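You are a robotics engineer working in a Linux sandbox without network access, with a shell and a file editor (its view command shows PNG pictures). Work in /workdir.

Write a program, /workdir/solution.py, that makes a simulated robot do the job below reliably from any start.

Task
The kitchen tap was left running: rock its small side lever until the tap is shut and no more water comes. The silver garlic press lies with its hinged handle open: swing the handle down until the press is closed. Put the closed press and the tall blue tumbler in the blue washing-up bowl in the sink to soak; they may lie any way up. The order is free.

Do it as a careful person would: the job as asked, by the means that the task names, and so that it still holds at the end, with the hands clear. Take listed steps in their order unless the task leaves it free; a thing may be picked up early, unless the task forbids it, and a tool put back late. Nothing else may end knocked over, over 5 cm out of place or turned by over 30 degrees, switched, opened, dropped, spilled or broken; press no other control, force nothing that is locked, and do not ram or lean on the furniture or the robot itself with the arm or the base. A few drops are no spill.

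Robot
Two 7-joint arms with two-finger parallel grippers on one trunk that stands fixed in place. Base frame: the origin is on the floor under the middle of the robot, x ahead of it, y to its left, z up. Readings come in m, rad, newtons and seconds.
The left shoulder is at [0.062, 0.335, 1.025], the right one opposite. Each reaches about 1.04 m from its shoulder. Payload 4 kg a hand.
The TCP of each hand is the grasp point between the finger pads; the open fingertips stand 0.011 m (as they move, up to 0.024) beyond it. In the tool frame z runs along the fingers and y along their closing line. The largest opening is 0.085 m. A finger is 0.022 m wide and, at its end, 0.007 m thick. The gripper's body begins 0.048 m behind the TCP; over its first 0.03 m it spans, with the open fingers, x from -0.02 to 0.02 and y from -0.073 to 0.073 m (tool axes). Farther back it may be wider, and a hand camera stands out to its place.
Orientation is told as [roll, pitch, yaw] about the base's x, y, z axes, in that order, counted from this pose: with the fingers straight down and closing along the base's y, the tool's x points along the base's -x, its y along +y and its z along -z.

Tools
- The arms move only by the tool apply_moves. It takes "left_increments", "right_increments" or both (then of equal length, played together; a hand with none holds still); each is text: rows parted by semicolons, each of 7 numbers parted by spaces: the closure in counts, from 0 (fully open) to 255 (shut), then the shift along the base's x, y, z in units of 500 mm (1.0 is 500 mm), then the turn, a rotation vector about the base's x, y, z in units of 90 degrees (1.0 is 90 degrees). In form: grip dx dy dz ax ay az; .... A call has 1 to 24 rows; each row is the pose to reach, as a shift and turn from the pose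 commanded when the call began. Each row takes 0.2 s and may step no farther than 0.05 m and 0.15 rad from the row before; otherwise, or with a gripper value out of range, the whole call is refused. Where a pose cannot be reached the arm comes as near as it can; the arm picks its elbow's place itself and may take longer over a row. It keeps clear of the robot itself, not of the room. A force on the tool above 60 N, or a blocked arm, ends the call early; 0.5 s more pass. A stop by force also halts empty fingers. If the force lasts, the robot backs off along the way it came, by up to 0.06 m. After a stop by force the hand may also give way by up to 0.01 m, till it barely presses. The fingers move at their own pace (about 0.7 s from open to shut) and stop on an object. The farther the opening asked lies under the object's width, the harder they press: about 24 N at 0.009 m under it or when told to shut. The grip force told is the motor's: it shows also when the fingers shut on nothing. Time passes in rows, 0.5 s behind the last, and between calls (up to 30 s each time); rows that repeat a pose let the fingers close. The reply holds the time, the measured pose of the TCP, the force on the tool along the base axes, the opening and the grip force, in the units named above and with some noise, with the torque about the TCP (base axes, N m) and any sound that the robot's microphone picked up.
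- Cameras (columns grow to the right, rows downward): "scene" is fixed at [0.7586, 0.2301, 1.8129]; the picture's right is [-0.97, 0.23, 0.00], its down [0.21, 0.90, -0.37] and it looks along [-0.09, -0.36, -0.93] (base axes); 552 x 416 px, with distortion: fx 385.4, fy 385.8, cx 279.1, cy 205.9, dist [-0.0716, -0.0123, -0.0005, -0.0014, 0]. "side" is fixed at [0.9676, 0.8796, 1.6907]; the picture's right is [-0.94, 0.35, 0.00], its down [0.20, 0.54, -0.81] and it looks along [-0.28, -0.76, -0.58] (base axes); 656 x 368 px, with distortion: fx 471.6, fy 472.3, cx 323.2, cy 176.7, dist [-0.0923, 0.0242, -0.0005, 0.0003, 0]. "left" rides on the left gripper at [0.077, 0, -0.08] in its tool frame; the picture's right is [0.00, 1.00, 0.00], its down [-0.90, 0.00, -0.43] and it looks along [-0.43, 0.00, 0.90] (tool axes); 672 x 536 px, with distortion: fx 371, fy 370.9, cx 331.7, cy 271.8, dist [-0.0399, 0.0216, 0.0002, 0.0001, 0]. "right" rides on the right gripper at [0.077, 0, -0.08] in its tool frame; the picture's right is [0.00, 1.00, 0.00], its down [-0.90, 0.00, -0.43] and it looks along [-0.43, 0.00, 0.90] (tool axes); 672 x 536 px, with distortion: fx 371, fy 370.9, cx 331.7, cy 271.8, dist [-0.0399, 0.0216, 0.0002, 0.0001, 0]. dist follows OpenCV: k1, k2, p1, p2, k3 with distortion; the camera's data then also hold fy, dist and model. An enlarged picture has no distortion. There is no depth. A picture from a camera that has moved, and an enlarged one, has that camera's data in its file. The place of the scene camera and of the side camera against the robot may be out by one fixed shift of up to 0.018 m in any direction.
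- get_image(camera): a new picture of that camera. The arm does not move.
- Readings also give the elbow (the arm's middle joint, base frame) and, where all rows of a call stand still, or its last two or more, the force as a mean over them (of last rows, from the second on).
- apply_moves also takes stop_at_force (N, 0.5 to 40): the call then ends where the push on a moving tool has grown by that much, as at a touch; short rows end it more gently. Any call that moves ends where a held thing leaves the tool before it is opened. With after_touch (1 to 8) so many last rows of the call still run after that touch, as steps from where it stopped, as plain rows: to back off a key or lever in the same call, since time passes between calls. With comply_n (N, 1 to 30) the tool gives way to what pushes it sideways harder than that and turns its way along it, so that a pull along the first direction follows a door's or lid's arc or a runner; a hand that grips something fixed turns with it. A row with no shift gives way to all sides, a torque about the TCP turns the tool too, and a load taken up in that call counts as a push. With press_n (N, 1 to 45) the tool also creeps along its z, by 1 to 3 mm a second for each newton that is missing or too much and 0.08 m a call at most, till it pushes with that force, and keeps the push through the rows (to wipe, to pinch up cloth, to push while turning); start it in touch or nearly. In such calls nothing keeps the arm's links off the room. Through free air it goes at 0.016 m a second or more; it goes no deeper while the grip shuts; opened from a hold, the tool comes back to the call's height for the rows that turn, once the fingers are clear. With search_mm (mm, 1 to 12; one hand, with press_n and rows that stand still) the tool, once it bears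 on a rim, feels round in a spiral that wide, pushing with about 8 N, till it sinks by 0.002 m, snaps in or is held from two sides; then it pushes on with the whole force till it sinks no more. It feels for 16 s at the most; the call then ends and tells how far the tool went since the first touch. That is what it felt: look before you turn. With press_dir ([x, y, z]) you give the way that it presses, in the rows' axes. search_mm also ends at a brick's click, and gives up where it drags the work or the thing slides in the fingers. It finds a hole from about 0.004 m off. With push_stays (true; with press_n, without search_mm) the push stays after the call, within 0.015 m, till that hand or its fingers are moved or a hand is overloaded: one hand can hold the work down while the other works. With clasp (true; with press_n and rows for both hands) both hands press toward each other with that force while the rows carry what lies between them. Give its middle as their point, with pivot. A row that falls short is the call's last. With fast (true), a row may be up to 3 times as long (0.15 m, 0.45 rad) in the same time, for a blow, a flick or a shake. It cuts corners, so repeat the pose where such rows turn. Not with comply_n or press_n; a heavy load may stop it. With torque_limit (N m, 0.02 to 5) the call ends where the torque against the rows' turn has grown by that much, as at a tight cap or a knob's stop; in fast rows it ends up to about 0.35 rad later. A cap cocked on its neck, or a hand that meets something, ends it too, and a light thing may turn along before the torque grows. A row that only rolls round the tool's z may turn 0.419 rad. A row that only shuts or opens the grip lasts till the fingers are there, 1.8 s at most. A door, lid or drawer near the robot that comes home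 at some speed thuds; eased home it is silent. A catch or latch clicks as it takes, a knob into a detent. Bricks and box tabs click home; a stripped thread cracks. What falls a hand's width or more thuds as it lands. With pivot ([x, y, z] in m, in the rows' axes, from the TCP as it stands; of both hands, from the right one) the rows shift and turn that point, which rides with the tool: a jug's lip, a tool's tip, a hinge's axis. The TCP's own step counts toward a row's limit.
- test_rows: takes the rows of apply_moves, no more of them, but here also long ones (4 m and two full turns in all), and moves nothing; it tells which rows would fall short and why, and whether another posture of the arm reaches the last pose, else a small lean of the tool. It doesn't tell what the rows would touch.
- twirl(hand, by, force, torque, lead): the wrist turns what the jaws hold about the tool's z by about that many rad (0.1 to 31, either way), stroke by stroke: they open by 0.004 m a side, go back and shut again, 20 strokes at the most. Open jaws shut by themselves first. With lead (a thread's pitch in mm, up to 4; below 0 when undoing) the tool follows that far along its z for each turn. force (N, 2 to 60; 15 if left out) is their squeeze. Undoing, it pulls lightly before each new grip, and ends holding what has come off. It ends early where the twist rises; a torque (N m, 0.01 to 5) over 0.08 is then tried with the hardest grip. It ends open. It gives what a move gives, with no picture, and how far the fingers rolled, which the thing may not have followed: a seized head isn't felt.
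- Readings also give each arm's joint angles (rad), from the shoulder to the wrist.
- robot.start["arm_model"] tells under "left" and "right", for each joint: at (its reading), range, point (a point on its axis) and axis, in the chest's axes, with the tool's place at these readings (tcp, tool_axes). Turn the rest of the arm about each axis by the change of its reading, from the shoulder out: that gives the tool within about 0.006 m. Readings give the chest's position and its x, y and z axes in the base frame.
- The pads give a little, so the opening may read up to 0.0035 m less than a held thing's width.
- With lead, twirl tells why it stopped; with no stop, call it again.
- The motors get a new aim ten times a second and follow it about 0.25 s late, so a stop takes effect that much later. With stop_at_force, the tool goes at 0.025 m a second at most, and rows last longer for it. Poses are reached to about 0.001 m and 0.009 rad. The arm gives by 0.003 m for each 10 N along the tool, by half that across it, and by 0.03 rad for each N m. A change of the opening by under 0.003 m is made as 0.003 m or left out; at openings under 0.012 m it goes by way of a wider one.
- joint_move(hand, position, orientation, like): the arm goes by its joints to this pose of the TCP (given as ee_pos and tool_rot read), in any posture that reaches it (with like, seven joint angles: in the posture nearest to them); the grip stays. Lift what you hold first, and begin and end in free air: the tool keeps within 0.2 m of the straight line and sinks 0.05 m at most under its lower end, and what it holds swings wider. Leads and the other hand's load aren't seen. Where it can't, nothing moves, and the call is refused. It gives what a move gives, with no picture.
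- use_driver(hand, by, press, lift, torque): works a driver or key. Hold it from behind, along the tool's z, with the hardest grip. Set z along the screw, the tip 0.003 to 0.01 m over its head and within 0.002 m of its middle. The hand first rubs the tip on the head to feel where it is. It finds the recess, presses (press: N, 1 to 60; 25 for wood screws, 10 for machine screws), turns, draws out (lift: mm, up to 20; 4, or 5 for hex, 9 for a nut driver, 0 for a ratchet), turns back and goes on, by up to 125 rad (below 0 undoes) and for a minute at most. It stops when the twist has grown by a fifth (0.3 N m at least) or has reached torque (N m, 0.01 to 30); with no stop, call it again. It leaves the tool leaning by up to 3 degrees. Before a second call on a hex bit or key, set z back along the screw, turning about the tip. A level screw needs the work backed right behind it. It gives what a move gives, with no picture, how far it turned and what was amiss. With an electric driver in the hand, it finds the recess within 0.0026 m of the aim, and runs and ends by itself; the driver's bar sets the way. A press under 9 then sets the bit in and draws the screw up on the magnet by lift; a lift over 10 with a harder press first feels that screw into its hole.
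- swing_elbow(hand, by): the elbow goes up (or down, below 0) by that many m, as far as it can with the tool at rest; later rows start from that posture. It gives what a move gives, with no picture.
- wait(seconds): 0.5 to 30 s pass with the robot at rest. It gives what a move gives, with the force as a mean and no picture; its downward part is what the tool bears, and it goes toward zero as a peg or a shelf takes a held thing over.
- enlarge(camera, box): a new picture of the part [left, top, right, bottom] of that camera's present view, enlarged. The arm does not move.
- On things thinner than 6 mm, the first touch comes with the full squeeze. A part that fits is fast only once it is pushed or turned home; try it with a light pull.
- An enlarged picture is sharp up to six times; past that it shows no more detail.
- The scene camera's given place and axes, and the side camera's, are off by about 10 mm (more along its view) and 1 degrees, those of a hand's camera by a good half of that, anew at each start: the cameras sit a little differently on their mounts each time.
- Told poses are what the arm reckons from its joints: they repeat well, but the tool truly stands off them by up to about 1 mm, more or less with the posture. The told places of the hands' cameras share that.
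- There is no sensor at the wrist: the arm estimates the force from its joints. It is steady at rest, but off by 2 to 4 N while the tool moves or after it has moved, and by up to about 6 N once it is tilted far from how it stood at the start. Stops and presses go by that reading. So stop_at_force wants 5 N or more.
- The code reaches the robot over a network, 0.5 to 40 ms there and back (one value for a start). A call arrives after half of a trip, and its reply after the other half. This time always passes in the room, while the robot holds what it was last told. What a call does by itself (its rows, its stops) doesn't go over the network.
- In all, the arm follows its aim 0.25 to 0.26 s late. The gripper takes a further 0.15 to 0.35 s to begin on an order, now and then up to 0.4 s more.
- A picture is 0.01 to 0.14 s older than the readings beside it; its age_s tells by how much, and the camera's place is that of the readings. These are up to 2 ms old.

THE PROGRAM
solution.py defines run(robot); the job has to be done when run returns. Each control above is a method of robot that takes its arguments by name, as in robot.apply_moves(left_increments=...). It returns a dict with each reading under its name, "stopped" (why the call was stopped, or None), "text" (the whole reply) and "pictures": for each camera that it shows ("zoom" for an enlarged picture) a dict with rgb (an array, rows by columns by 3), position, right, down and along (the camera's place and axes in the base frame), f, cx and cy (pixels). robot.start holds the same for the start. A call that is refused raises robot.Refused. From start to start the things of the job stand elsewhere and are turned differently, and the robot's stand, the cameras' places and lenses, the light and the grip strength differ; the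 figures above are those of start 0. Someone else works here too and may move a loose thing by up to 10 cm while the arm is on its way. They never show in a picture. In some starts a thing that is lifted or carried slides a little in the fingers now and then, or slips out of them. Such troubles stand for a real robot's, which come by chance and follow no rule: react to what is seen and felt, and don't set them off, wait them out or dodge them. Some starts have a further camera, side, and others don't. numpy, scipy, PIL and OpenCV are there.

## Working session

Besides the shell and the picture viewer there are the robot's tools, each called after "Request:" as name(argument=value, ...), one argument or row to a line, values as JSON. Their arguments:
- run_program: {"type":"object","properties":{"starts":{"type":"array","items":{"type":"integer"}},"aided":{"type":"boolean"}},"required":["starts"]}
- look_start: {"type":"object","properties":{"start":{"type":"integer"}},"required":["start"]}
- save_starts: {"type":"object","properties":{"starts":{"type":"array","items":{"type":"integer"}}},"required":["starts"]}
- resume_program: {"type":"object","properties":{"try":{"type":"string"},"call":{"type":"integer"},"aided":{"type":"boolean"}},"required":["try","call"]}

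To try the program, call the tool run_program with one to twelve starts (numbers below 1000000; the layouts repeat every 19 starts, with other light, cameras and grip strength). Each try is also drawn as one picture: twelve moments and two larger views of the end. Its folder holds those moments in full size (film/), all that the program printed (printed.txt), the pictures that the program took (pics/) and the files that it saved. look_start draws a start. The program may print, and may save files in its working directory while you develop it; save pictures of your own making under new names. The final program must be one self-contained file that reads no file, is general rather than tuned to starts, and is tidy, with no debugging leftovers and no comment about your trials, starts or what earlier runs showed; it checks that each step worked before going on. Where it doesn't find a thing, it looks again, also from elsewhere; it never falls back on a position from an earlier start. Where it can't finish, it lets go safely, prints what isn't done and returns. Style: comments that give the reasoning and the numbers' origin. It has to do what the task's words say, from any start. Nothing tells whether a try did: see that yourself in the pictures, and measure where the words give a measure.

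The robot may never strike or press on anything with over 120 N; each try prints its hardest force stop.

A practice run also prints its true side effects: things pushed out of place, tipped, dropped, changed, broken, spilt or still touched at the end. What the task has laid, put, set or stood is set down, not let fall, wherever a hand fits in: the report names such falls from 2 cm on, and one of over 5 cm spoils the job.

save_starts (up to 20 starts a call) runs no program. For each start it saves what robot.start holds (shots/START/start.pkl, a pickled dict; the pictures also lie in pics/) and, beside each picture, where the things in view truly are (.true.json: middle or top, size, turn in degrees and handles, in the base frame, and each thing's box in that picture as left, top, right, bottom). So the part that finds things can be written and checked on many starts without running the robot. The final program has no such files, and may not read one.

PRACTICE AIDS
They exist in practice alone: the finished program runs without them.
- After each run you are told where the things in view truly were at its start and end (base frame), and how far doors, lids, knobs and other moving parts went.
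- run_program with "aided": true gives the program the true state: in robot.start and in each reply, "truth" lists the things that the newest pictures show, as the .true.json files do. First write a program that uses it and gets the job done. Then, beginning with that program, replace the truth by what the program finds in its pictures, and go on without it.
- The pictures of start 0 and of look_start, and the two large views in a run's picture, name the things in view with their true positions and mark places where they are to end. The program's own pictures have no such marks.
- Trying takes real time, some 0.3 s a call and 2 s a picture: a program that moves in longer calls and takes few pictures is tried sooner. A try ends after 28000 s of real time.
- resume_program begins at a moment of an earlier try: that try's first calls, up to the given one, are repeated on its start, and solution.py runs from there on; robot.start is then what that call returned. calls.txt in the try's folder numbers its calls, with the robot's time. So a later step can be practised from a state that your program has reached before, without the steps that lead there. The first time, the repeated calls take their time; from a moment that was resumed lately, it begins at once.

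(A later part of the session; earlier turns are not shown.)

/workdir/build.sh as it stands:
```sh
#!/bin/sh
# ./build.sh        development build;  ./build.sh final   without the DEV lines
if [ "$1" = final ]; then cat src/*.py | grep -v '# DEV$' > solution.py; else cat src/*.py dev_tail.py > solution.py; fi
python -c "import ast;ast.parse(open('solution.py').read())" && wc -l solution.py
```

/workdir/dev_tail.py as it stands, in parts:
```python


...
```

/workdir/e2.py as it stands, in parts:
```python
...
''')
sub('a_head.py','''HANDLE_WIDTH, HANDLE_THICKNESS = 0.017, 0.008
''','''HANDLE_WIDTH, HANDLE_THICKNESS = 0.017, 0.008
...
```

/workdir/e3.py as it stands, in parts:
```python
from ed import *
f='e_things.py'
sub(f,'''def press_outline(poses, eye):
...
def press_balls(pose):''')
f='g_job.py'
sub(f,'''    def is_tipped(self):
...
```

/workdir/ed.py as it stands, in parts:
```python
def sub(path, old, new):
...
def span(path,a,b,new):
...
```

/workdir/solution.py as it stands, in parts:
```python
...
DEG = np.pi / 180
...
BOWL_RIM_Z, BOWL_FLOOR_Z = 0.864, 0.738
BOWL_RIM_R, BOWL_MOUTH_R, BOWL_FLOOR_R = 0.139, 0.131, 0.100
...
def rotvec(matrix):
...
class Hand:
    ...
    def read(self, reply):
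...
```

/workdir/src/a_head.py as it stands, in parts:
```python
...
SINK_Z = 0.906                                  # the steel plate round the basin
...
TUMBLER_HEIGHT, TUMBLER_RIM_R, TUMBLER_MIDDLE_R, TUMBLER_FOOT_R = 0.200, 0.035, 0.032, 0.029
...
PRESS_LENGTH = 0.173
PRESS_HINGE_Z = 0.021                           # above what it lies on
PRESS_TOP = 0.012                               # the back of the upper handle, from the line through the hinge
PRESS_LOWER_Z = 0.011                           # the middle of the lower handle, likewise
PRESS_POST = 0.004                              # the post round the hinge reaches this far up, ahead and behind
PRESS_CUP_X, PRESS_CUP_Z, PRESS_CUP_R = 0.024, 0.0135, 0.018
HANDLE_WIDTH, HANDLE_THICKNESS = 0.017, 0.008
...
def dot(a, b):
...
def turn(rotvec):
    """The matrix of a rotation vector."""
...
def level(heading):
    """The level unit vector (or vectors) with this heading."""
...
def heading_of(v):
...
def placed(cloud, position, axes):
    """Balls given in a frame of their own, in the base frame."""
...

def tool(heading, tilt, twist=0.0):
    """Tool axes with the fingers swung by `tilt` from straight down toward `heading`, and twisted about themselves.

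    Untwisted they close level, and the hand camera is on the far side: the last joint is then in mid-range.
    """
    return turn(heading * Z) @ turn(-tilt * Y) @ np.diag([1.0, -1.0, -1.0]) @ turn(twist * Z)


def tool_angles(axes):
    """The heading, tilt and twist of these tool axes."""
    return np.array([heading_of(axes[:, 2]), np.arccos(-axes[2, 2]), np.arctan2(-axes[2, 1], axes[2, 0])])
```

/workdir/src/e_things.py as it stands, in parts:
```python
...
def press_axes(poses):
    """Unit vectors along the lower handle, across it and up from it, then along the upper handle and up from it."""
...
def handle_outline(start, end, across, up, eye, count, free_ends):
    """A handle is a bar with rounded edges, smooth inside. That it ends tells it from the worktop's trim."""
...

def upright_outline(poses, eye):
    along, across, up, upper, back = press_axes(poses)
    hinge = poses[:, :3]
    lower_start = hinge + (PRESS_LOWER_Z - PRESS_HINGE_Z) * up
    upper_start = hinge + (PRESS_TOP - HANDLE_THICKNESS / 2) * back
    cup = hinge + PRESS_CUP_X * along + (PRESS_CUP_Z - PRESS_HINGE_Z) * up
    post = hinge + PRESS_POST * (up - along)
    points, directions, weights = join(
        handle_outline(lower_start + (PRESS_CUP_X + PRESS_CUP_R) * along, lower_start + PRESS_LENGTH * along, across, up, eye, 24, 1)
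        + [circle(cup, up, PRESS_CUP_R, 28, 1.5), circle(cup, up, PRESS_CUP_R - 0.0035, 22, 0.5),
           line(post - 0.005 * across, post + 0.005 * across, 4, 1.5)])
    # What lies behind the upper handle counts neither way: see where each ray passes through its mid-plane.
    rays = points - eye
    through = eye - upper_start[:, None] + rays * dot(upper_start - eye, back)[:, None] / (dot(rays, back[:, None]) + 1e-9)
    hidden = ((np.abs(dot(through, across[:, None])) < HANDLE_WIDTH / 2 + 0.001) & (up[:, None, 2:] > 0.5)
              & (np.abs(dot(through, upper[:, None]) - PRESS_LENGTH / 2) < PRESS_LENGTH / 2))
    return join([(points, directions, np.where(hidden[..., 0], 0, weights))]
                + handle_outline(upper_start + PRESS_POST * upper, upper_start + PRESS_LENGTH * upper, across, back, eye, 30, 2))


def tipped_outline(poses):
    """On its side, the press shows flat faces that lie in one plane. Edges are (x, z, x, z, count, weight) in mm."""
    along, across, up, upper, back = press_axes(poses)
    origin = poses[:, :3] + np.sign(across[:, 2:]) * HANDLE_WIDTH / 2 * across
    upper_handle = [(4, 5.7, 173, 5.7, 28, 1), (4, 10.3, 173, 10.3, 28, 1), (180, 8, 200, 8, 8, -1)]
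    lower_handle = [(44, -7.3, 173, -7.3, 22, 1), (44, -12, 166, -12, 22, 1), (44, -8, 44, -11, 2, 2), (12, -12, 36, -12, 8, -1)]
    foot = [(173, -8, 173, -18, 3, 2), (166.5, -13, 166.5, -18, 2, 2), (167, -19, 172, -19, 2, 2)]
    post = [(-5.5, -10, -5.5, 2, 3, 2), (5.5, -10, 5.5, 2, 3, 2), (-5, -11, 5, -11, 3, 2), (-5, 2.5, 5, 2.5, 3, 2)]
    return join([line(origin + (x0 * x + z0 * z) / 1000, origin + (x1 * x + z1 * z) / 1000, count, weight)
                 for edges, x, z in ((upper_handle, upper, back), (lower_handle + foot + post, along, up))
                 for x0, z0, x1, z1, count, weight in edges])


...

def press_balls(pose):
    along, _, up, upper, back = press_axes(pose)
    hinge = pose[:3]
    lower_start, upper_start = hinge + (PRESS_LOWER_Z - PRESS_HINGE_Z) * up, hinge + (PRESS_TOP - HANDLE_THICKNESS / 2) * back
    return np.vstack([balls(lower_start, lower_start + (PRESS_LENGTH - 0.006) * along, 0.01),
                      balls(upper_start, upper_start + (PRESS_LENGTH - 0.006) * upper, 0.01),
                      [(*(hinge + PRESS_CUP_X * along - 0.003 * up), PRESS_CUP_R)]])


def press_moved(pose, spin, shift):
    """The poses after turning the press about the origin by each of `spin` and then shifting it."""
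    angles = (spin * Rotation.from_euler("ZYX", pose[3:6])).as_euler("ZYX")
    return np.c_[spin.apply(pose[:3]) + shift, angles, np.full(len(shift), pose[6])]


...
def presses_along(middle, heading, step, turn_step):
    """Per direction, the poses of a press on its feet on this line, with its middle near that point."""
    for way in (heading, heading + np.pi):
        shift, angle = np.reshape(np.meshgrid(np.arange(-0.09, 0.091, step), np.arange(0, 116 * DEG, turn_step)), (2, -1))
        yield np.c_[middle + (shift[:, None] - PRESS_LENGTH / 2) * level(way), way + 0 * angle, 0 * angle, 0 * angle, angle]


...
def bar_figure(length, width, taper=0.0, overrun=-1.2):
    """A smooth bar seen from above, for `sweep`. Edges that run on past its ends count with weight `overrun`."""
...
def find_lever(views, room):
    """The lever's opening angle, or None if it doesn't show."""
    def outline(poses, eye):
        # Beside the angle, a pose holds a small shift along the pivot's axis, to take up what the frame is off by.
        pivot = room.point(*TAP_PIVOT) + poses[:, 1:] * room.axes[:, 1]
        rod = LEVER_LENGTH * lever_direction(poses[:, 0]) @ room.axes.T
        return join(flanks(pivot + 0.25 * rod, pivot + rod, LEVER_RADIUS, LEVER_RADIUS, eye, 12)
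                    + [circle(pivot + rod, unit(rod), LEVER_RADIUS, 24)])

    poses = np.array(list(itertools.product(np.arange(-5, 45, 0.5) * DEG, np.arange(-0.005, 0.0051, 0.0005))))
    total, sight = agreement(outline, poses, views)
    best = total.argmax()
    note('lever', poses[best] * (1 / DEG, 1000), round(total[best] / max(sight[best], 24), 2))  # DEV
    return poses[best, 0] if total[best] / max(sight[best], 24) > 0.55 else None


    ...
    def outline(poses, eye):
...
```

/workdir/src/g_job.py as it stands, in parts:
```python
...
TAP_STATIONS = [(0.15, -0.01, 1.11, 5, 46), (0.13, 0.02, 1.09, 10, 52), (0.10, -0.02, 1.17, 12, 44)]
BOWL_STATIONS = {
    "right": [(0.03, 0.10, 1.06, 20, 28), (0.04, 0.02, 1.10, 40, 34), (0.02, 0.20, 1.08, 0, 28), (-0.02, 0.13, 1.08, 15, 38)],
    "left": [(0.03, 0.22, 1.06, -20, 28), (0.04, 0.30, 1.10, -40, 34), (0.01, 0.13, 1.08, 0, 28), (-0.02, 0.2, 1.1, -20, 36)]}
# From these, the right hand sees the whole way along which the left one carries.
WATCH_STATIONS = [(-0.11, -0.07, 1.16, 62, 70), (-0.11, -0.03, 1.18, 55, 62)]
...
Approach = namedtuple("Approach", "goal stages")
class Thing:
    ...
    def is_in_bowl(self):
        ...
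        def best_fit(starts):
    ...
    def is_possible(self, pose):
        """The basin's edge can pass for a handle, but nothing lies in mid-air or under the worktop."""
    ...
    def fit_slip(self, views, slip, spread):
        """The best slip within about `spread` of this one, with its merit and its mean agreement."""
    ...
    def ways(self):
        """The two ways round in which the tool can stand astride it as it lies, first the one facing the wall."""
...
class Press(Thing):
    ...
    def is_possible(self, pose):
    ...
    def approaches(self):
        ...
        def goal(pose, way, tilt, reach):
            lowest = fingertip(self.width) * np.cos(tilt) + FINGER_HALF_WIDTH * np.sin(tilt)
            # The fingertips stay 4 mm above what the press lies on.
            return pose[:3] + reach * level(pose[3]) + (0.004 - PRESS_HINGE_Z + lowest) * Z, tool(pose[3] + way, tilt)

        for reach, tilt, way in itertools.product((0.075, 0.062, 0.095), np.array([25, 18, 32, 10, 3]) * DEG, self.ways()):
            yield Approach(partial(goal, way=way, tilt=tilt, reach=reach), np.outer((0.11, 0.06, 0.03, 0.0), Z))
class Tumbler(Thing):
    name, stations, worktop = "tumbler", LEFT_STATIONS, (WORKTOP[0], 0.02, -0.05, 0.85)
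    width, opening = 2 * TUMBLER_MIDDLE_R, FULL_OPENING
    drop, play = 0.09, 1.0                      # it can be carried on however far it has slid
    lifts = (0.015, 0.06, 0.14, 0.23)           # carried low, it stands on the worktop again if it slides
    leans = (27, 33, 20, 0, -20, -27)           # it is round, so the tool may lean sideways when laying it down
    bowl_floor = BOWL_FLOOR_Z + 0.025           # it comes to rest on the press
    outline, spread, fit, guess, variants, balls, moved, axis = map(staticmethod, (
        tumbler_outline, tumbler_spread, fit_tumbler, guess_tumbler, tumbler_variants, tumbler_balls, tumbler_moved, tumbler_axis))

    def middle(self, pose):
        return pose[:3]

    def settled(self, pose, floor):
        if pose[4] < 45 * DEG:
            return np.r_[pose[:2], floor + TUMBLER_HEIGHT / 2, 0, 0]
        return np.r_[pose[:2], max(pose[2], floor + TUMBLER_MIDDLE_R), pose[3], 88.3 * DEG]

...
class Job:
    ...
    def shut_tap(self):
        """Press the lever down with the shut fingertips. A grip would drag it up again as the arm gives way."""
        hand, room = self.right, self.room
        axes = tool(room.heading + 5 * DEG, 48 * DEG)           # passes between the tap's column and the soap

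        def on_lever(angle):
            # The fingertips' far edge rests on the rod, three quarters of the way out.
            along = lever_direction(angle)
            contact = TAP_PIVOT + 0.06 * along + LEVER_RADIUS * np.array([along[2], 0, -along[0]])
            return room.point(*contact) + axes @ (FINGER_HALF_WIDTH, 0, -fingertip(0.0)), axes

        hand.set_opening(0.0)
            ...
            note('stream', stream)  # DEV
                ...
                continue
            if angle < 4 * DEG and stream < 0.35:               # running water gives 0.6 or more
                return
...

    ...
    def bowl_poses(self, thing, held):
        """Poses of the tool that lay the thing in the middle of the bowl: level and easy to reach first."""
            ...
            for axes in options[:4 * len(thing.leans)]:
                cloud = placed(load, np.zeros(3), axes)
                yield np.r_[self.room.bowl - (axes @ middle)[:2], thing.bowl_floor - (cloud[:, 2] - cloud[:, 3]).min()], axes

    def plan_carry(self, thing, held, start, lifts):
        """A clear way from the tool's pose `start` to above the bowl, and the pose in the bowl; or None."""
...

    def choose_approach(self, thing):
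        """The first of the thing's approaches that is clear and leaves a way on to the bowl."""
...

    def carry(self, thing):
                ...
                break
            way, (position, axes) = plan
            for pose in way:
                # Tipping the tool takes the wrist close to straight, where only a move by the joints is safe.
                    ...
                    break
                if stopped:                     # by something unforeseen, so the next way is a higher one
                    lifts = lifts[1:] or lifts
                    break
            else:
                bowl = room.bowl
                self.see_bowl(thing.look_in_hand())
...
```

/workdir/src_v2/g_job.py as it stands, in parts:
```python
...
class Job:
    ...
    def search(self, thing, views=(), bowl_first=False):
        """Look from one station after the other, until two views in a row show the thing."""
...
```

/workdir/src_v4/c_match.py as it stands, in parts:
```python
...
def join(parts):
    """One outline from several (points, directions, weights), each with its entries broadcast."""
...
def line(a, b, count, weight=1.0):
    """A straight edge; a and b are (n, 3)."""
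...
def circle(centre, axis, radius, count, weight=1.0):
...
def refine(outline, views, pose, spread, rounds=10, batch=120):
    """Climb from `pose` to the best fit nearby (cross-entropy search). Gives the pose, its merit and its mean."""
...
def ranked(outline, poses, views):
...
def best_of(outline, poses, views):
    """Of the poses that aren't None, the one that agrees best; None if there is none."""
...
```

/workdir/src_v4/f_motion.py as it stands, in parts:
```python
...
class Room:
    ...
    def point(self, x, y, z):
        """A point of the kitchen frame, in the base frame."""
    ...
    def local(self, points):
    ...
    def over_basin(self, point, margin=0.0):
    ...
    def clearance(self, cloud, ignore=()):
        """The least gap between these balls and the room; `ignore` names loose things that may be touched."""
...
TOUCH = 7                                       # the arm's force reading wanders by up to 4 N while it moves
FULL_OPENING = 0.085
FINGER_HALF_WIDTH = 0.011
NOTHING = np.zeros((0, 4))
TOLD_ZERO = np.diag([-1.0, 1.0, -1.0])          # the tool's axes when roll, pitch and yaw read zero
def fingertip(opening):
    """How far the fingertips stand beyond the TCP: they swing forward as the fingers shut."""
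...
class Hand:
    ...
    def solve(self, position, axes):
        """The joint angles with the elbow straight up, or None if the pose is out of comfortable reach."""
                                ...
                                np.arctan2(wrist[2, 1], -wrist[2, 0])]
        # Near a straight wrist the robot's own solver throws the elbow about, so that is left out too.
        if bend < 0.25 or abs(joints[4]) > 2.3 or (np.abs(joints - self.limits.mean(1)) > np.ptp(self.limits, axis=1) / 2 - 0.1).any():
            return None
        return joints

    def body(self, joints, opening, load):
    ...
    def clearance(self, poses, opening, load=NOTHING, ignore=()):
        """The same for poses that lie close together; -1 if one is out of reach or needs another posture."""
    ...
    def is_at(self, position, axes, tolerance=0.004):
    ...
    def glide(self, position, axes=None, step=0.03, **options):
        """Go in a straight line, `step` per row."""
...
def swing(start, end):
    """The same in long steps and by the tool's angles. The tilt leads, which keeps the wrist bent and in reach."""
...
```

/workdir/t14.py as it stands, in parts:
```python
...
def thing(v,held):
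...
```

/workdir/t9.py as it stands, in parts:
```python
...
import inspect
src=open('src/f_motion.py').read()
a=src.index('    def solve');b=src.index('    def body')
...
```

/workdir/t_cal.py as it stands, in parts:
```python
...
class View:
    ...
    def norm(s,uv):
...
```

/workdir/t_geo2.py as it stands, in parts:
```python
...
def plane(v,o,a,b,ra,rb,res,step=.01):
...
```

View /workdir/view/s.png

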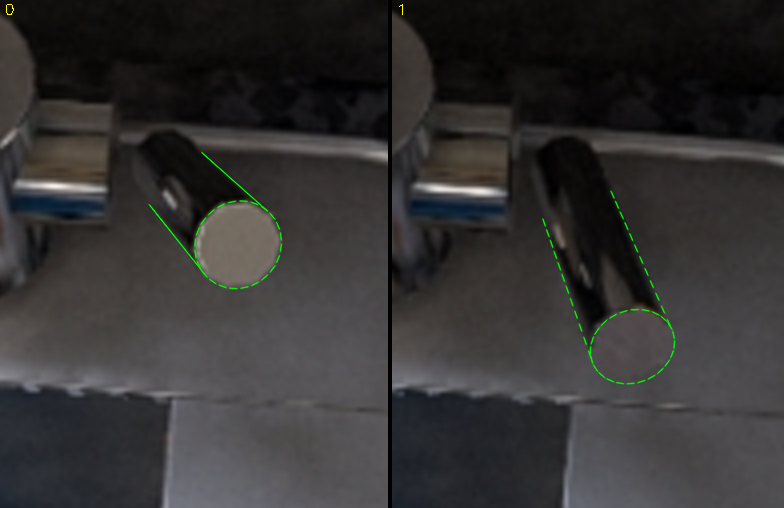

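```bash
cd /workdir && python - <<'EOF'
from ed import *
sub('e_things.py',"""    return poses[best, 0] if total[best] / max(sight[best], 24) > 0.55 else None
""","""    # The rod's end face can be as grey as the plate behind it, which costs nearly half of the outline.
    return poses[best, 0] if total[best] / max(sight[best], 24) > 0.5 else None
""")
sub('g_job.py',"# running water gives 0.6 or more","# a stream agrees by over 0.5, none by under 0.2")
sub('g_job.py',"""                if stopped:                     # by something unforeseen, so the next way is a higher one
                    lifts = lifts[1:] or lifts
                    break
""","""                if stopped:
                    # Taking up the weight can stop the lift. Later it is something in the way, to be passed higher.
                    lifts = lifts if pose is way[0] else lifts[1:] or lifts
                    break
""")
sub('a_head.py',"np.arccos(-axes[2, 2]), np.arctan2","np.arccos(min(-axes[2, 2], 1)), np.arctan2")
EOF
./build.sh final && cat > lint.py <<'EOF'
import ast,re,collections
s=open('solution.py').read();t=ast.parse(s)
names=collections.Counter(re.findall(r'[A-Za-z_]\w*',re.sub(r'#.*','',s)))
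defs=set()
for n in ast.walk(t):
    if isinstance(n,(ast.FunctionDef,ast.ClassDef)): defs.add(n.name)
    if isinstance(n,ast.Name) and isinstance(n.ctx,ast.Store): defs.add(n.id)
    if isinstance(n,ast.Attribute) and isinstance(n.ctx,ast.Store): defs.add(n.attr)
    if isinstance(n,ast.alias): defs.add((n.asname or n.name).split('.')[0])
print('used once:',[d for d in defs if names[d]<2])
for f in ast.walk(t):
    if isinstance(f,ast.FunctionDef):
        st={n.id for n in ast.walk(f) if isinstance(n,ast.Name) and isinstance(n.ctx,ast.Store)}|{a.arg for a in f.args.args}
        ld={n.id for n in ast.walk(f) if isinstance(n,ast.Name) and isinstance(n.ctx,ast.Load)}
        u=st-ld-{'_','self'}
        if u: print(f.name,u)
for i,l in enumerate(s.split('\n'),1):
    if len(l)>125: print(i,len(l),l.strip()[:170])
print([l for l in s.split('\n') if re.search(r'DEV|\bnote\(\'|open\(|pickle|trial|\bstarts? \d|earlier run',l)])
EOF
python lint.py
```

```text
1604 solution.py
used once: []
sink_outline {'eye'}
bowl_outline {'eye'}
press_spread {'pose'}
tumbler_spread {'views'}
carry {'axes'}
477 133 handle_outline(lower_start + (PRESS_CUP_X + PRESS_CUP_R) * along, lower_start + PRESS_LENGTH * along, across, up, eye, 24, 1)
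486 129 + handle_outline(upper_start + PRESS_POST * upper, upper_start + PRESS_LENGTH * upper, across, back, eye, 30, 2))
494 129 lower_handle = [(44, -7.3, 173, -7.3, 22, 1), (44, -12, 166, -12, 22, 1), (44, -8, 44, -11, 2, 2), (12, -12, 36, -12, 8, -1)]
517 126 lower_start, upper_start = hinge + (PRESS_LOWER_Z - PRESS_HINGE_Z) * up, hinge + (PRESS_TOP - HANDLE_THICKNESS / 2) * back
681 128 rim, side = join([circle(np.zeros((1, 3)), Z, TUMBLER_RIM_R, 100)]), bar_figure(TUMBLER_HEIGHT, 2 * TUMBLER_MIDDLE_R, 0.003)
898 135 if bend < 0.25 or abs(joints[4]) > 2.3 or (np.abs(joints - self.limits.mean(1)) > np.ptp(self.limits, axis=1) / 2 - 0.1).any():
1028 126 "right": [(0.03, 0.10, 1.06, 20, 28), (0.04, 0.02, 1.10, 40, 34), (0.02, 0.20, 1.08, 0, 28), (-0.02, 0.13, 1.08, 15, 38)],
1029 126 "left": [(0.03, 0.22, 1.06, -20, 28), (0.04, 0.30, 1.10, -40, 34), (0.01, 0.13, 1.08, 0, 28), (-0.02, 0.2, 1.1, -20, 36)]}
1065 128 rough = np.array([pose for pose in (best_of(self.outline, group, soft) for group in guesses) if self.is_possible(pose)])
1157 126 outline, spread, fit, balls, moved = map(staticmethod, (press_outline, press_spread, fit_press, press_balls, press_moved))
1222 131 tumbler_outline, tumbler_spread, fit_tumbler, guess_tumbler, tumbler_variants, tumbler_balls, tumbler_moved, tumbler_axis))
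1308 132 pose, _, mean = max((refine(sink_outline, views, start, (0.004, 0.004, 0.008)) for start in starts), key=lambda fit: fit[1])
1485 134 if hand.clearance([(position + up * entry, axes) for up in (0.12, 0.06, 0.01)], thing.opening, load, ignore) > 0.005), 4))
1496 140 routes = [[(first, start[1]), (front, early), (over, lean)] for front in fronts for lean in swung for early in (lean, start[1])]
1498 149 for stops in [[start]] * int(np.linalg.norm((start[0] - over)[:2]) < 0.04) + direct if room.over_basin(first, 0.04) else routes + direct:
['    def is_open(self):', '            is_open = thing is self.press and thing.is_open()']
```

```bash
cd /workdir && cp -r src src_v5 && cat > e4.py <<'EOF'
from ed import *
f='e_things.py'
span(f,'def upright_outline(poses, eye):','def tipped_outline','''def handle_roots(poses):
    """The middles of the lower and the upper handle's cross-sections, where they would pass the hinge."""
    _, _, up, _, back = press_axes(poses)
    return poses[..., :3] + (PRESS_LOWER_Z - PRESS_HINGE_Z) * up, poses[..., :3] + (PRESS_TOP - HANDLE_THICKNESS / 2) * back


def upright_outline(poses, eye):
    along, across, up, upper, back = press_axes(poses)
    hinge, (low, high) = poses[:, :3], handle_roots(poses)
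    cup = hinge + PRESS_CUP_X * along + (PRESS_CUP_Z - PRESS_HINGE_Z) * up
    post = hinge + PRESS_POST * (up - along)
    points, directions, weights = join(
        handle_outline(low + (PRESS_CUP_X + PRESS_CUP_R) * along, low + PRESS_LENGTH * along, across, up, eye, 24, 1)
        + [circle(cup, up, PRESS_CUP_R, 28, 1.5), circle(cup, up, PRESS_CUP_R - 0.0035, 22, 0.5),
           line(post - 0.005 * across, post + 0.005 * across, 4, 1.5)])
    # What lies behind the upper handle counts neither way: see where each ray passes through its mid-plane.
    rays = points - eye
    through = eye - high[:, None] + rays * dot(high - eye, back)[:, None] / (dot(rays, back[:, None]) + 1e-9)
    hidden = ((np.abs(dot(through, across[:, None])) < HANDLE_WIDTH / 2 + 0.001) & (up[:, None, 2:] > 0.5)
              & (np.abs(dot(through, upper[:, None]) - PRESS_LENGTH / 2) < PRESS_LENGTH / 2))
    return join([(points, directions, np.where(hidden[..., 0], 0, weights))]
                + handle_outline(high + PRESS_POST * upper, high + PRESS_LENGTH * upper, across, back, eye, 30, 2))


''')
sub(f,'''    """The middles of the lower and the upper handle's cross-sections, where they would pass the hinge."""
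    _, _, up, _, back = press_axes(poses)
    return poses[..., :3] + (PRESS_LOWER_Z - PRESS_HINGE_Z) * up, poses[..., :3] + (PRESS_TOP - HANDLE_THICKNESS / 2) * back
''','''    """Where the centre lines of the lower and the upper handle pass the hinge."""
    hinge, (_, _, up, _, back) = poses[..., :3], press_axes(poses)
    return hinge + (PRESS_LOWER_Z - PRESS_HINGE_Z) * up, hinge + (PRESS_TOP - HANDLE_THICKNESS / 2) * back
''')
sub(f,'''    lower_handle = [(44, -7.3, 173, -7.3, 22, 1), (44, -12, 166, -12, 22, 1), (44, -8, 44, -11, 2, 2), (12, -12, 36, -12, 8, -1)]
''','''    lower_handle = [(44, -7.3, 173, -7.3, 22, 1), (44, -12, 166, -12, 22, 1),
                    (44, -8, 44, -11, 2, 2), (12, -12, 36, -12, 8, -1)]
''')
span(f,'def press_balls(pose):','def press_moved','''def press_balls(pose):
    (along, _, up, upper, _), (low, high) = press_axes(pose), handle_roots(pose)
    return np.vstack([balls(low, low + (PRESS_LENGTH - 0.006) * along, 0.01),
                      balls(high, high + (PRESS_LENGTH - 0.006) * upper, 0.01),
                      [(*(pose[:3] + PRESS_CUP_X * along - 0.003 * up), PRESS_CUP_R)]])


''')
sub(f,'''    rim, side = join([circle(np.zeros((1, 3)), Z, TUMBLER_RIM_R, 100)]), bar_figure(TUMBLER_HEIGHT, 2 * TUMBLER_MIDDLE_R, 0.003)
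''','''    rim = join([circle(np.zeros((1, 3)), Z, TUMBLER_RIM_R, 100)])
    side = bar_figure(TUMBLER_HEIGHT, 2 * TUMBLER_MIDDLE_R, 0.003)
''')
f='f_motion.py'
sub(f,'''        # Near a straight wrist the robot's own solver throws the elbow about, so that is left out too.
        if bend < 0.25 or abs(joints[4]) > 2.3 or (np.abs(joints - self.limits.mean(1)) > np.ptp(self.limits, axis=1) / 2 - 0.1).any():
            return None
        return joints
''','''        within_limits = (self.limits[:, 0] + 0.1 < joints).all() and (joints < self.limits[:, 1] - 0.1).all()
        # Near a straight wrist the robot's own solver throws the elbow about, so that is left out too.
        return joints if within_limits and bend > 0.25 and abs(joints[4]) < 2.3 else None
''')
sub(f,'''FULL_OPENING = 0.085
FINGER_HALF_WIDTH = 0.011
''','''FULL_OPENING, FINGER_HALF_WIDTH = 0.085, 0.011  # the gripper's measures are those of the robot's description
''')
f='g_job.py'
span(f,'BOWL_STATIONS = ','# From these, the right hand','''BOWL_STATIONS = {"right": [(0.03, 0.10, 1.06, 20, 28), (0.04, 0.02, 1.10, 40, 34),
                           (0.02, 0.20, 1.08, 0, 28), (-0.02, 0.13, 1.08, 15, 38)],
                 "left": [(0.03, 0.22, 1.06, -20, 28), (0.04, 0.30, 1.10, -40, 34),
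                          (0.01, 0.13, 1.08, 0, 28), (-0.02, 0.20, 1.10, -20, 36)]}
''')
sub(f,'''        rough = np.array([pose for pose in (best_of(self.outline, group, soft) for group in guesses) if self.is_possible(pose)])
        rough = list(ranked(self.outline, rough, soft)[:10]) if len(rough) else []
        pose = best_fit(rough + [refine(self.outline, soft, pose, 2 * self.spread(views, pose), 5, 60)[0] for pose in rough])
''','''        rough = list(filter(self.is_possible, (best_of(self.outline, group, soft) for group in guesses)))
        rough = list(ranked(self.outline, np.array(rough), soft)[:10]) if rough else []
        nearer = [refine(self.outline, soft, pose, 2 * self.spread(views, pose), 5, 60)[0] for pose in rough]
        pose = best_fit(rough + nearer)
''')
sub(f,'''    outline, spread, fit, balls, moved = map(staticmethod, (press_outline, press_spread, fit_press, press_balls, press_moved))
''','''    outline, spread, fit = map(staticmethod, (press_outline, press_spread, fit_press))
    balls, moved = map(staticmethod, (press_balls, press_moved))
''')
sub(f,'''    outline, spread, fit, guess, variants, balls, moved, axis = map(staticmethod, (
        tumbler_outline, tumbler_spread, fit_tumbler, guess_tumbler, tumbler_variants, tumbler_balls, tumbler_moved, tumbler_axis))
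''','''    outline, spread, fit = map(staticmethod, (tumbler_outline, tumbler_spread, fit_tumbler))
    balls, moved, axis = map(staticmethod, (tumbler_balls, tumbler_moved, tumbler_axis))
    guess, variants = map(staticmethod, (guess_tumbler, tumbler_variants))
''')
sub(f,'''        pose, _, mean = max((refine(sink_outline, views, start, (0.004, 0.004, 0.008)) for start in starts), key=lambda fit: fit[1])
''','''        fits = [refine(sink_outline, views, start, (0.004, 0.004, 0.008)) for start in starts]
        pose, _, mean = max(fits, key=lambda fit: fit[1])
''')
span(f,'    def plan_carry(self','    def choose_approach','''    def level_routes(self, start, over, axes):
        """Routes from the tool's pose `start` up to the height of the place `over` the bowl and to it, best first.

        The thing keeps its way up on them, and only swings round toward the heading of the tool's last `axes`.
        """
        room, (position, upright) = self.room, start
        lifted = np.r_[position[:2], over[2]], upright
        spin = heading_of(axes[:, 2]) - heading_of(upright[:, 2])
        swung = [turn(angle * Z) @ upright for angle in (spin, 0.3 * spin, 0.0, -0.45, 0.45, -0.7)]
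        direct = [[lifted, (over, late)] for late in swung]
        if np.linalg.norm((position - over)[:2]) < 0.04:
            return [[start]] + direct
        if room.over_basin(position, 0.04):
            return direct
        # Best is to cross the basin's edge in front of the bowl, where there is no gap to fall into.
        here, there = room.local(position)[1], room.local(over)[1]
        fronts = [room.point(-0.075, np.clip(here, there - near, there + near), over[2]) for near in (0.05, 0.15)]
        return [[lifted, (front, early), (over, late)]
                for front in fronts for late in swung for early in (late, upright)] + direct

    def plan_carry(self, thing, held, start, lifts):
        """A clear way from the tool's pose `start` to above the bowl, and the TCP's place in the bowl; or None."""
        hand, room, load = thing.hand, self.room, thing.balls(held)
        ignore = [other.name for other in (self.press, self.tumbler) if other is thing or other.is_in_bowl()]
        # The bowl is at the end of the arm's reach, so the way down into it slants outward.
        entry = Z - 0.2 * level(heading_of(room.bowl - hand.shoulder[:2]))

        def has_room(pose):
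            way_in = [(pose[0] + up * entry, pose[1]) for up in (0.12, 0.06, 0.01)]
            return hand.clearance(way_in, thing.opening, load, ignore) > 0.005

        targets = list(itertools.islice(filter(has_room, self.bowl_poses(thing, held)), 4))
        hang = start[0][2] - lowest(placed(load, *start))
        for lift, (position, axes) in itertools.product(lifts, targets):
            over, last = position + (SINK_Z + lift + hang - position[2]) * entry, (position + 0.12 * entry, axes)
            for stops in self.level_routes(start, over, axes):
                way = stops[:1] + [pose for a, b in zip(stops, stops[1:] + [last]) for pose in swing(a, b)]
                if hand.clearance(way, thing.width, load, ignore) > 0.007:
                    return way, position
        return None

''')
sub(f,'''                cloud = placed(load, np.zeros(3), axes)
                yield np.r_[self.room.bowl - (axes @ middle)[:2], thing.bowl_floor - (cloud[:, 2] - cloud[:, 3]).min()], axes
''','''                height = thing.bowl_floor - lowest(placed(load, np.zeros(3), axes))
                yield np.r_[self.room.bowl - (axes @ middle)[:2], height], axes
''')
sub(f,"            way, (position, axes) = plan\n","            way, position = plan\n")
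sub(f,'''            lowest = fingertip(self.width) * np.cos(tilt) + FINGER_HALF_WIDTH * np.sin(tilt)
            # The fingertips stay 4 mm above what the press lies on.
            return pose[:3] + reach * level(pose[3]) + (0.004 - PRESS_HINGE_Z + lowest) * Z, tool(pose[3] + way, tilt)
''','''            # The fingertips stay 4 mm above what the press lies on.
            height = 0.004 + fingertip(self.width) * np.cos(tilt) + FINGER_HALF_WIDTH * np.sin(tilt)
            return pose[:3] + reach * level(pose[3]) + (height - PRESS_HINGE_Z) * Z, tool(pose[3] + way, tilt)
''')
sub('a_head.py','''def tool(heading, tilt, twist=0.0):''','''def lowest(cloud):
    return (cloud[:, 2] - cloud[:, 3]).min()


def tool(heading, tilt, twist=0.0):''')
EOF
python e4.py && ./build.sh final && sed -i 's/len(l)>125/len(l)>120/' lint.py && python lint.py
```

```text
1629 solution.py
used once: []
sink_outline {'eye'}
bowl_outline {'eye'}
press_spread {'pose'}
tumbler_spread {'views'}
558 122 shift, angle = np.reshape(np.meshgrid(np.arange(-0.09, 0.091, step), np.arange(0, 116 * DEG, turn_step)), (2, -1))
559 124 yield np.c_[middle + (shift[:, None] - PRESS_LENGTH / 2) * level(way), way + 0 * angle, 0 * angle, 0 * angle, angle]
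599 122 parts += [line(side + sign * (half + beyond / 8), side + sign * (half + beyond), 16, overrun) for sign in (1, -1)]
801 124 foot, rim = np.array([BOWL_FLOOR_R + 0.004, BOWL_FLOOR_Z]), np.array([BOWL_MOUTH_R + 0.004, BOWL_RIM_Z - 0.003])
909 121 """The arm and its load as balls, with a centimetre or two to spare for an elbow that the robot places itself."""
944 121 for poses in ([goal], [first, goal], [last, goal], [first, last, goal], [rest, goal], [first, rest, last, goal]):
982 121 return np.linalg.norm(self.position - position) < tolerance and np.linalg.norm(rotvec(self.axes @ axes.T)) < 0.04
1142 122 slip, _, mean = max((self.fit_slip(views, start, 0.001) for start in ranked(self.held_outline, slips, views)[:5]),
1219 123 for reach, tilt, way in itertools.product((0.075, 0.062, 0.095), np.array([25, 18, 32, 10, 3]) * DEG, self.ways()):
1373 123 return hand.is_at(position + stage, axes, 0.002) or not hand.glide(position + stage, axes, stop_at_force=TOUCH)
['    def is_open(self):', '            is_open = thing is self.press and thing.is_open()']
```

```bash
cd /workdir && cat > e5.py <<'EOF'
from ed import *
f='e_things.py'
sub(f,'''    for way in (heading, heading + np.pi):
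        shift, angle = np.reshape(np.meshgrid(np.arange(-0.09, 0.091, step), np.arange(0, 116 * DEG, turn_step)), (2, -1))
        yield np.c_[middle + (shift[:, None] - PRESS_LENGTH / 2) * level(way), way + 0 * angle, 0 * angle, 0 * angle, angle]
''','''    shift, angle = np.reshape(np.meshgrid(np.arange(-0.09, 0.091, step), np.arange(0, 116 * DEG, turn_step)), (2, -1))
    for way in (heading, heading + np.pi):
        hinges = middle + (shift[:, None] - PRESS_LENGTH / 2) * level(way)
        yield np.c_[hinges, np.tile((way, 0, 0), (len(angle), 1)), angle]
''')
sub(f,'''        parts += [line(side + sign * (half + beyond / 8), side + sign * (half + beyond), 16, overrun) for sign in (1, -1)]
''','''        parts += [line(side + way * (half + beyond / 8), side + way * (half + beyond), 16, overrun) for way in (1, -1)]
''')
f='f_motion.py'
sub(f,'''            foot, rim = np.array([BOWL_FLOOR_R + 0.004, BOWL_FLOOR_Z]), np.array([BOWL_MOUTH_R + 0.004, BOWL_RIM_Z - 0.003])
''','''            foot, rim = np.array([(BOWL_FLOOR_R + 0.004, BOWL_FLOOR_Z), (BOWL_MOUTH_R + 0.004, BOWL_RIM_Z - 0.003)])
''')
sub(f,'with a centimetre or two to spare for an elbow that the robot places itself.','with a centimetre or two to spare, as the robot places the elbow itself.')
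sub(f,'''        for poses in ([goal], [first, goal], [last, goal], [first, last, goal], [rest, goal], [first, rest, last, goal]):
            way = [self.solve(*pose) for pose in poses]
''','''        for by_way_of in ([], [first], [last], [first, last], [rest], [first, rest, last]):
            poses = by_way_of + [goal]
            way = [self.solve(*pose) for pose in poses]
''')
sub(f,'''        return np.linalg.norm(self.position - position) < tolerance and np.linalg.norm(rotvec(self.axes @ axes.T)) < 0.04
''','''        shift, spin = np.linalg.norm([self.position - position, rotvec(self.axes @ axes.T)], axis=1)
        return shift < tolerance and spin < 0.04
''')
f='g_job.py'
sub(f,'''        slip, _, mean = max((self.fit_slip(views, start, 0.001) for start in ranked(self.held_outline, slips, views)[:5]),
                            key=lambda fit: fit[2])
''','''        fits = [self.fit_slip(views, start, 0.001) for start in ranked(self.held_outline, slips, views)[:5]]
        slip, _, mean = max(fits, key=lambda fit: fit[2])
''')
sub(f,'''        for reach, tilt, way in itertools.product((0.075, 0.062, 0.095), np.array([25, 18, 32, 10, 3]) * DEG, self.ways()):
            yield Approach(partial(goal, way=way, tilt=tilt, reach=reach), np.outer((0.11, 0.06, 0.03, 0.0), Z))
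''','''        for reach, tilt, way in itertools.product((0.075, 0.062, 0.095), (25, 18, 32, 10, 3), self.ways()):
            yield Approach(partial(goal, way=way, tilt=tilt * DEG, reach=reach), np.outer((0.11, 0.06, 0.03, 0.0), Z))
''')
sub(f,'''            return hand.is_at(position + stage, axes, 0.002) or not hand.glide(position + stage, axes, stop_at_force=TOUCH)
''','''            position = position + stage
            return hand.is_at(position, axes, 0.002) or not hand.glide(position, axes, stop_at_force=TOUCH)
''')
EOF
python e5.py && ./build.sh final && python lint.py && (timeout 200 python t41.py 1 pressmove 40 | cut -c1-60 | grep -c 'ok lift 0.043' & OMP_NUM_THREADS=1 timeout 250 python t35.py 0 '019|020'; wait); python t42.py runs/021_start33 25 26 27; sed -n '1,60p' solution.py | head -24; sed -n '/^class Thing/,/^class Tumbler/p' solution.py | grep -n '#\|"""' | cut -c1-150
```

```text
1633 solution.py
used once: []
sink_outline {'eye'}
bowl_outline {'eye'}
press_spread {'pose'}
tumbler_spread {'views'}
['    def is_open(self):', '            is_open = thing is self.press and thing.is_open()']
35
019/11 4vO 1; 019/13 3vO 0; 019/14 3vO 0; 019/14 3v 1; 019/15 3v 0; 019/16 3v 7; 019/18 3vO 0; 019/2 3vO 0; 019/2 3v 0; 10+6s
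[ 0.698   0.0277  0.759   0.6155  0.0628 -1.5708  0.0037] [0.7665 0.0761 0.7537] 10.790131330490112 11.345551252365112 [0.769, 0.068, 0.752]
[array([0.9828]), array([0.9151]), array([0.7825])]
"""Shut the kitchen tap, close the garlic press, and put the press and the tumbler in the washing-up bowl.

Outline
  1. The start pictures tell roughly where the sink is. Each hand camera then calibrates its own mount on
     the speckled worktop, and the edges of the sink fix the kitchen's place to about a millimetre.
  2. Every thing is found by laying a model of its outline over the edges in the pictures.
  3. The tap comes first, so that nothing has to pass through running water; then the press, because the
     tall tumbler would stand in the gripper's way in the bowl; then the tumbler.
  4. Loose things may be moved or may slip. So each approach is made in stages with a look at each, every
     contact is made under a force stop, and a step that has gone wrong starts again from a fresh search.

Lengths are in metres, angles in radians and forces in newtons.
"""
import copy
import itertools
from collections import namedtuple
from functools import cached_property, partial

import cv2
import numpy as np
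from scipy.optimize import least_squares
from scipy.spatial.transform import Rotation

X, Y, Z = np.eye(3)
2:    """What the press and the tumbler share: a hand to handle it, and a pose that is kept as last seen."""
7:        self.held = None                        # its pose in the tool frame, while the hand holds it
20:        """The best fitted pose that two views bear out, or one if it is the expected pose; else None.
23:        """
38:        # The true things agree by 0.55 or more, and mugs or the worktop's trim by up to 0.46. In the bowl
39:        # there are no such look-alikes, but glare on the water takes its toll.
45:        """The basin's edge can pass for a handle, but nothing lies in mid-air or under the worktop."""
53:        """Its poses after each of these slips in the fingers: a shift and a rotation vector in the tool frame."""
62:        """The best slip within about `spread` of this one, with its merit and its mean agreement."""
72:        """Note its place in the fingers, which have drawn it to their middle."""
77:        """Note the pose in which it should come to rest from the hand's present place."""
82:        """Forget what a slip or a fall may have changed."""
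85:        """Look whether it has slid in the fingers, and if so note where to.
89:        """
94:        # Between two flat pads it can only turn about their closing line and slide square to that.
107:        """The two ways round in which the tool can stand astride it as it lies, first the one facing the wall."""
111:        """How far any part of it lies apart in two poses."""
117:    drop, play = 0.03, 0.012                    # slides after which the pads are off it, and off its lower handle
118:    lifts = (0.04, 0.14, 0.23)                  # carried lower, it could slide down and be dragged along
119:    leans = (0,)                                # it is set down as it lay
127:        """On its side it is gripped across both handles, which also closes it."""
147:        """The pose in which it should come to rest when let go like this."""
151:        # It is known to lie open at first; a closed one, a mere bar, has look-alikes in the worktop's trim.
155:        # The fitted angle can be out by several degrees, so only a plain gap counts against what was felt.
170:        """From above, astride both handles near the centre of mass. The bowl is best reached with a tilted tool."""
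172:            # The fingertips stay 4 mm above what the press lies on.
```

```bash
cd /workdir && ./build.sh final && cp solution.py final_v1.py && md5sum solution.py
```

```text
1633 solution.py
eeffc52363c77ef25a108eedb00c034e  solution.py
```

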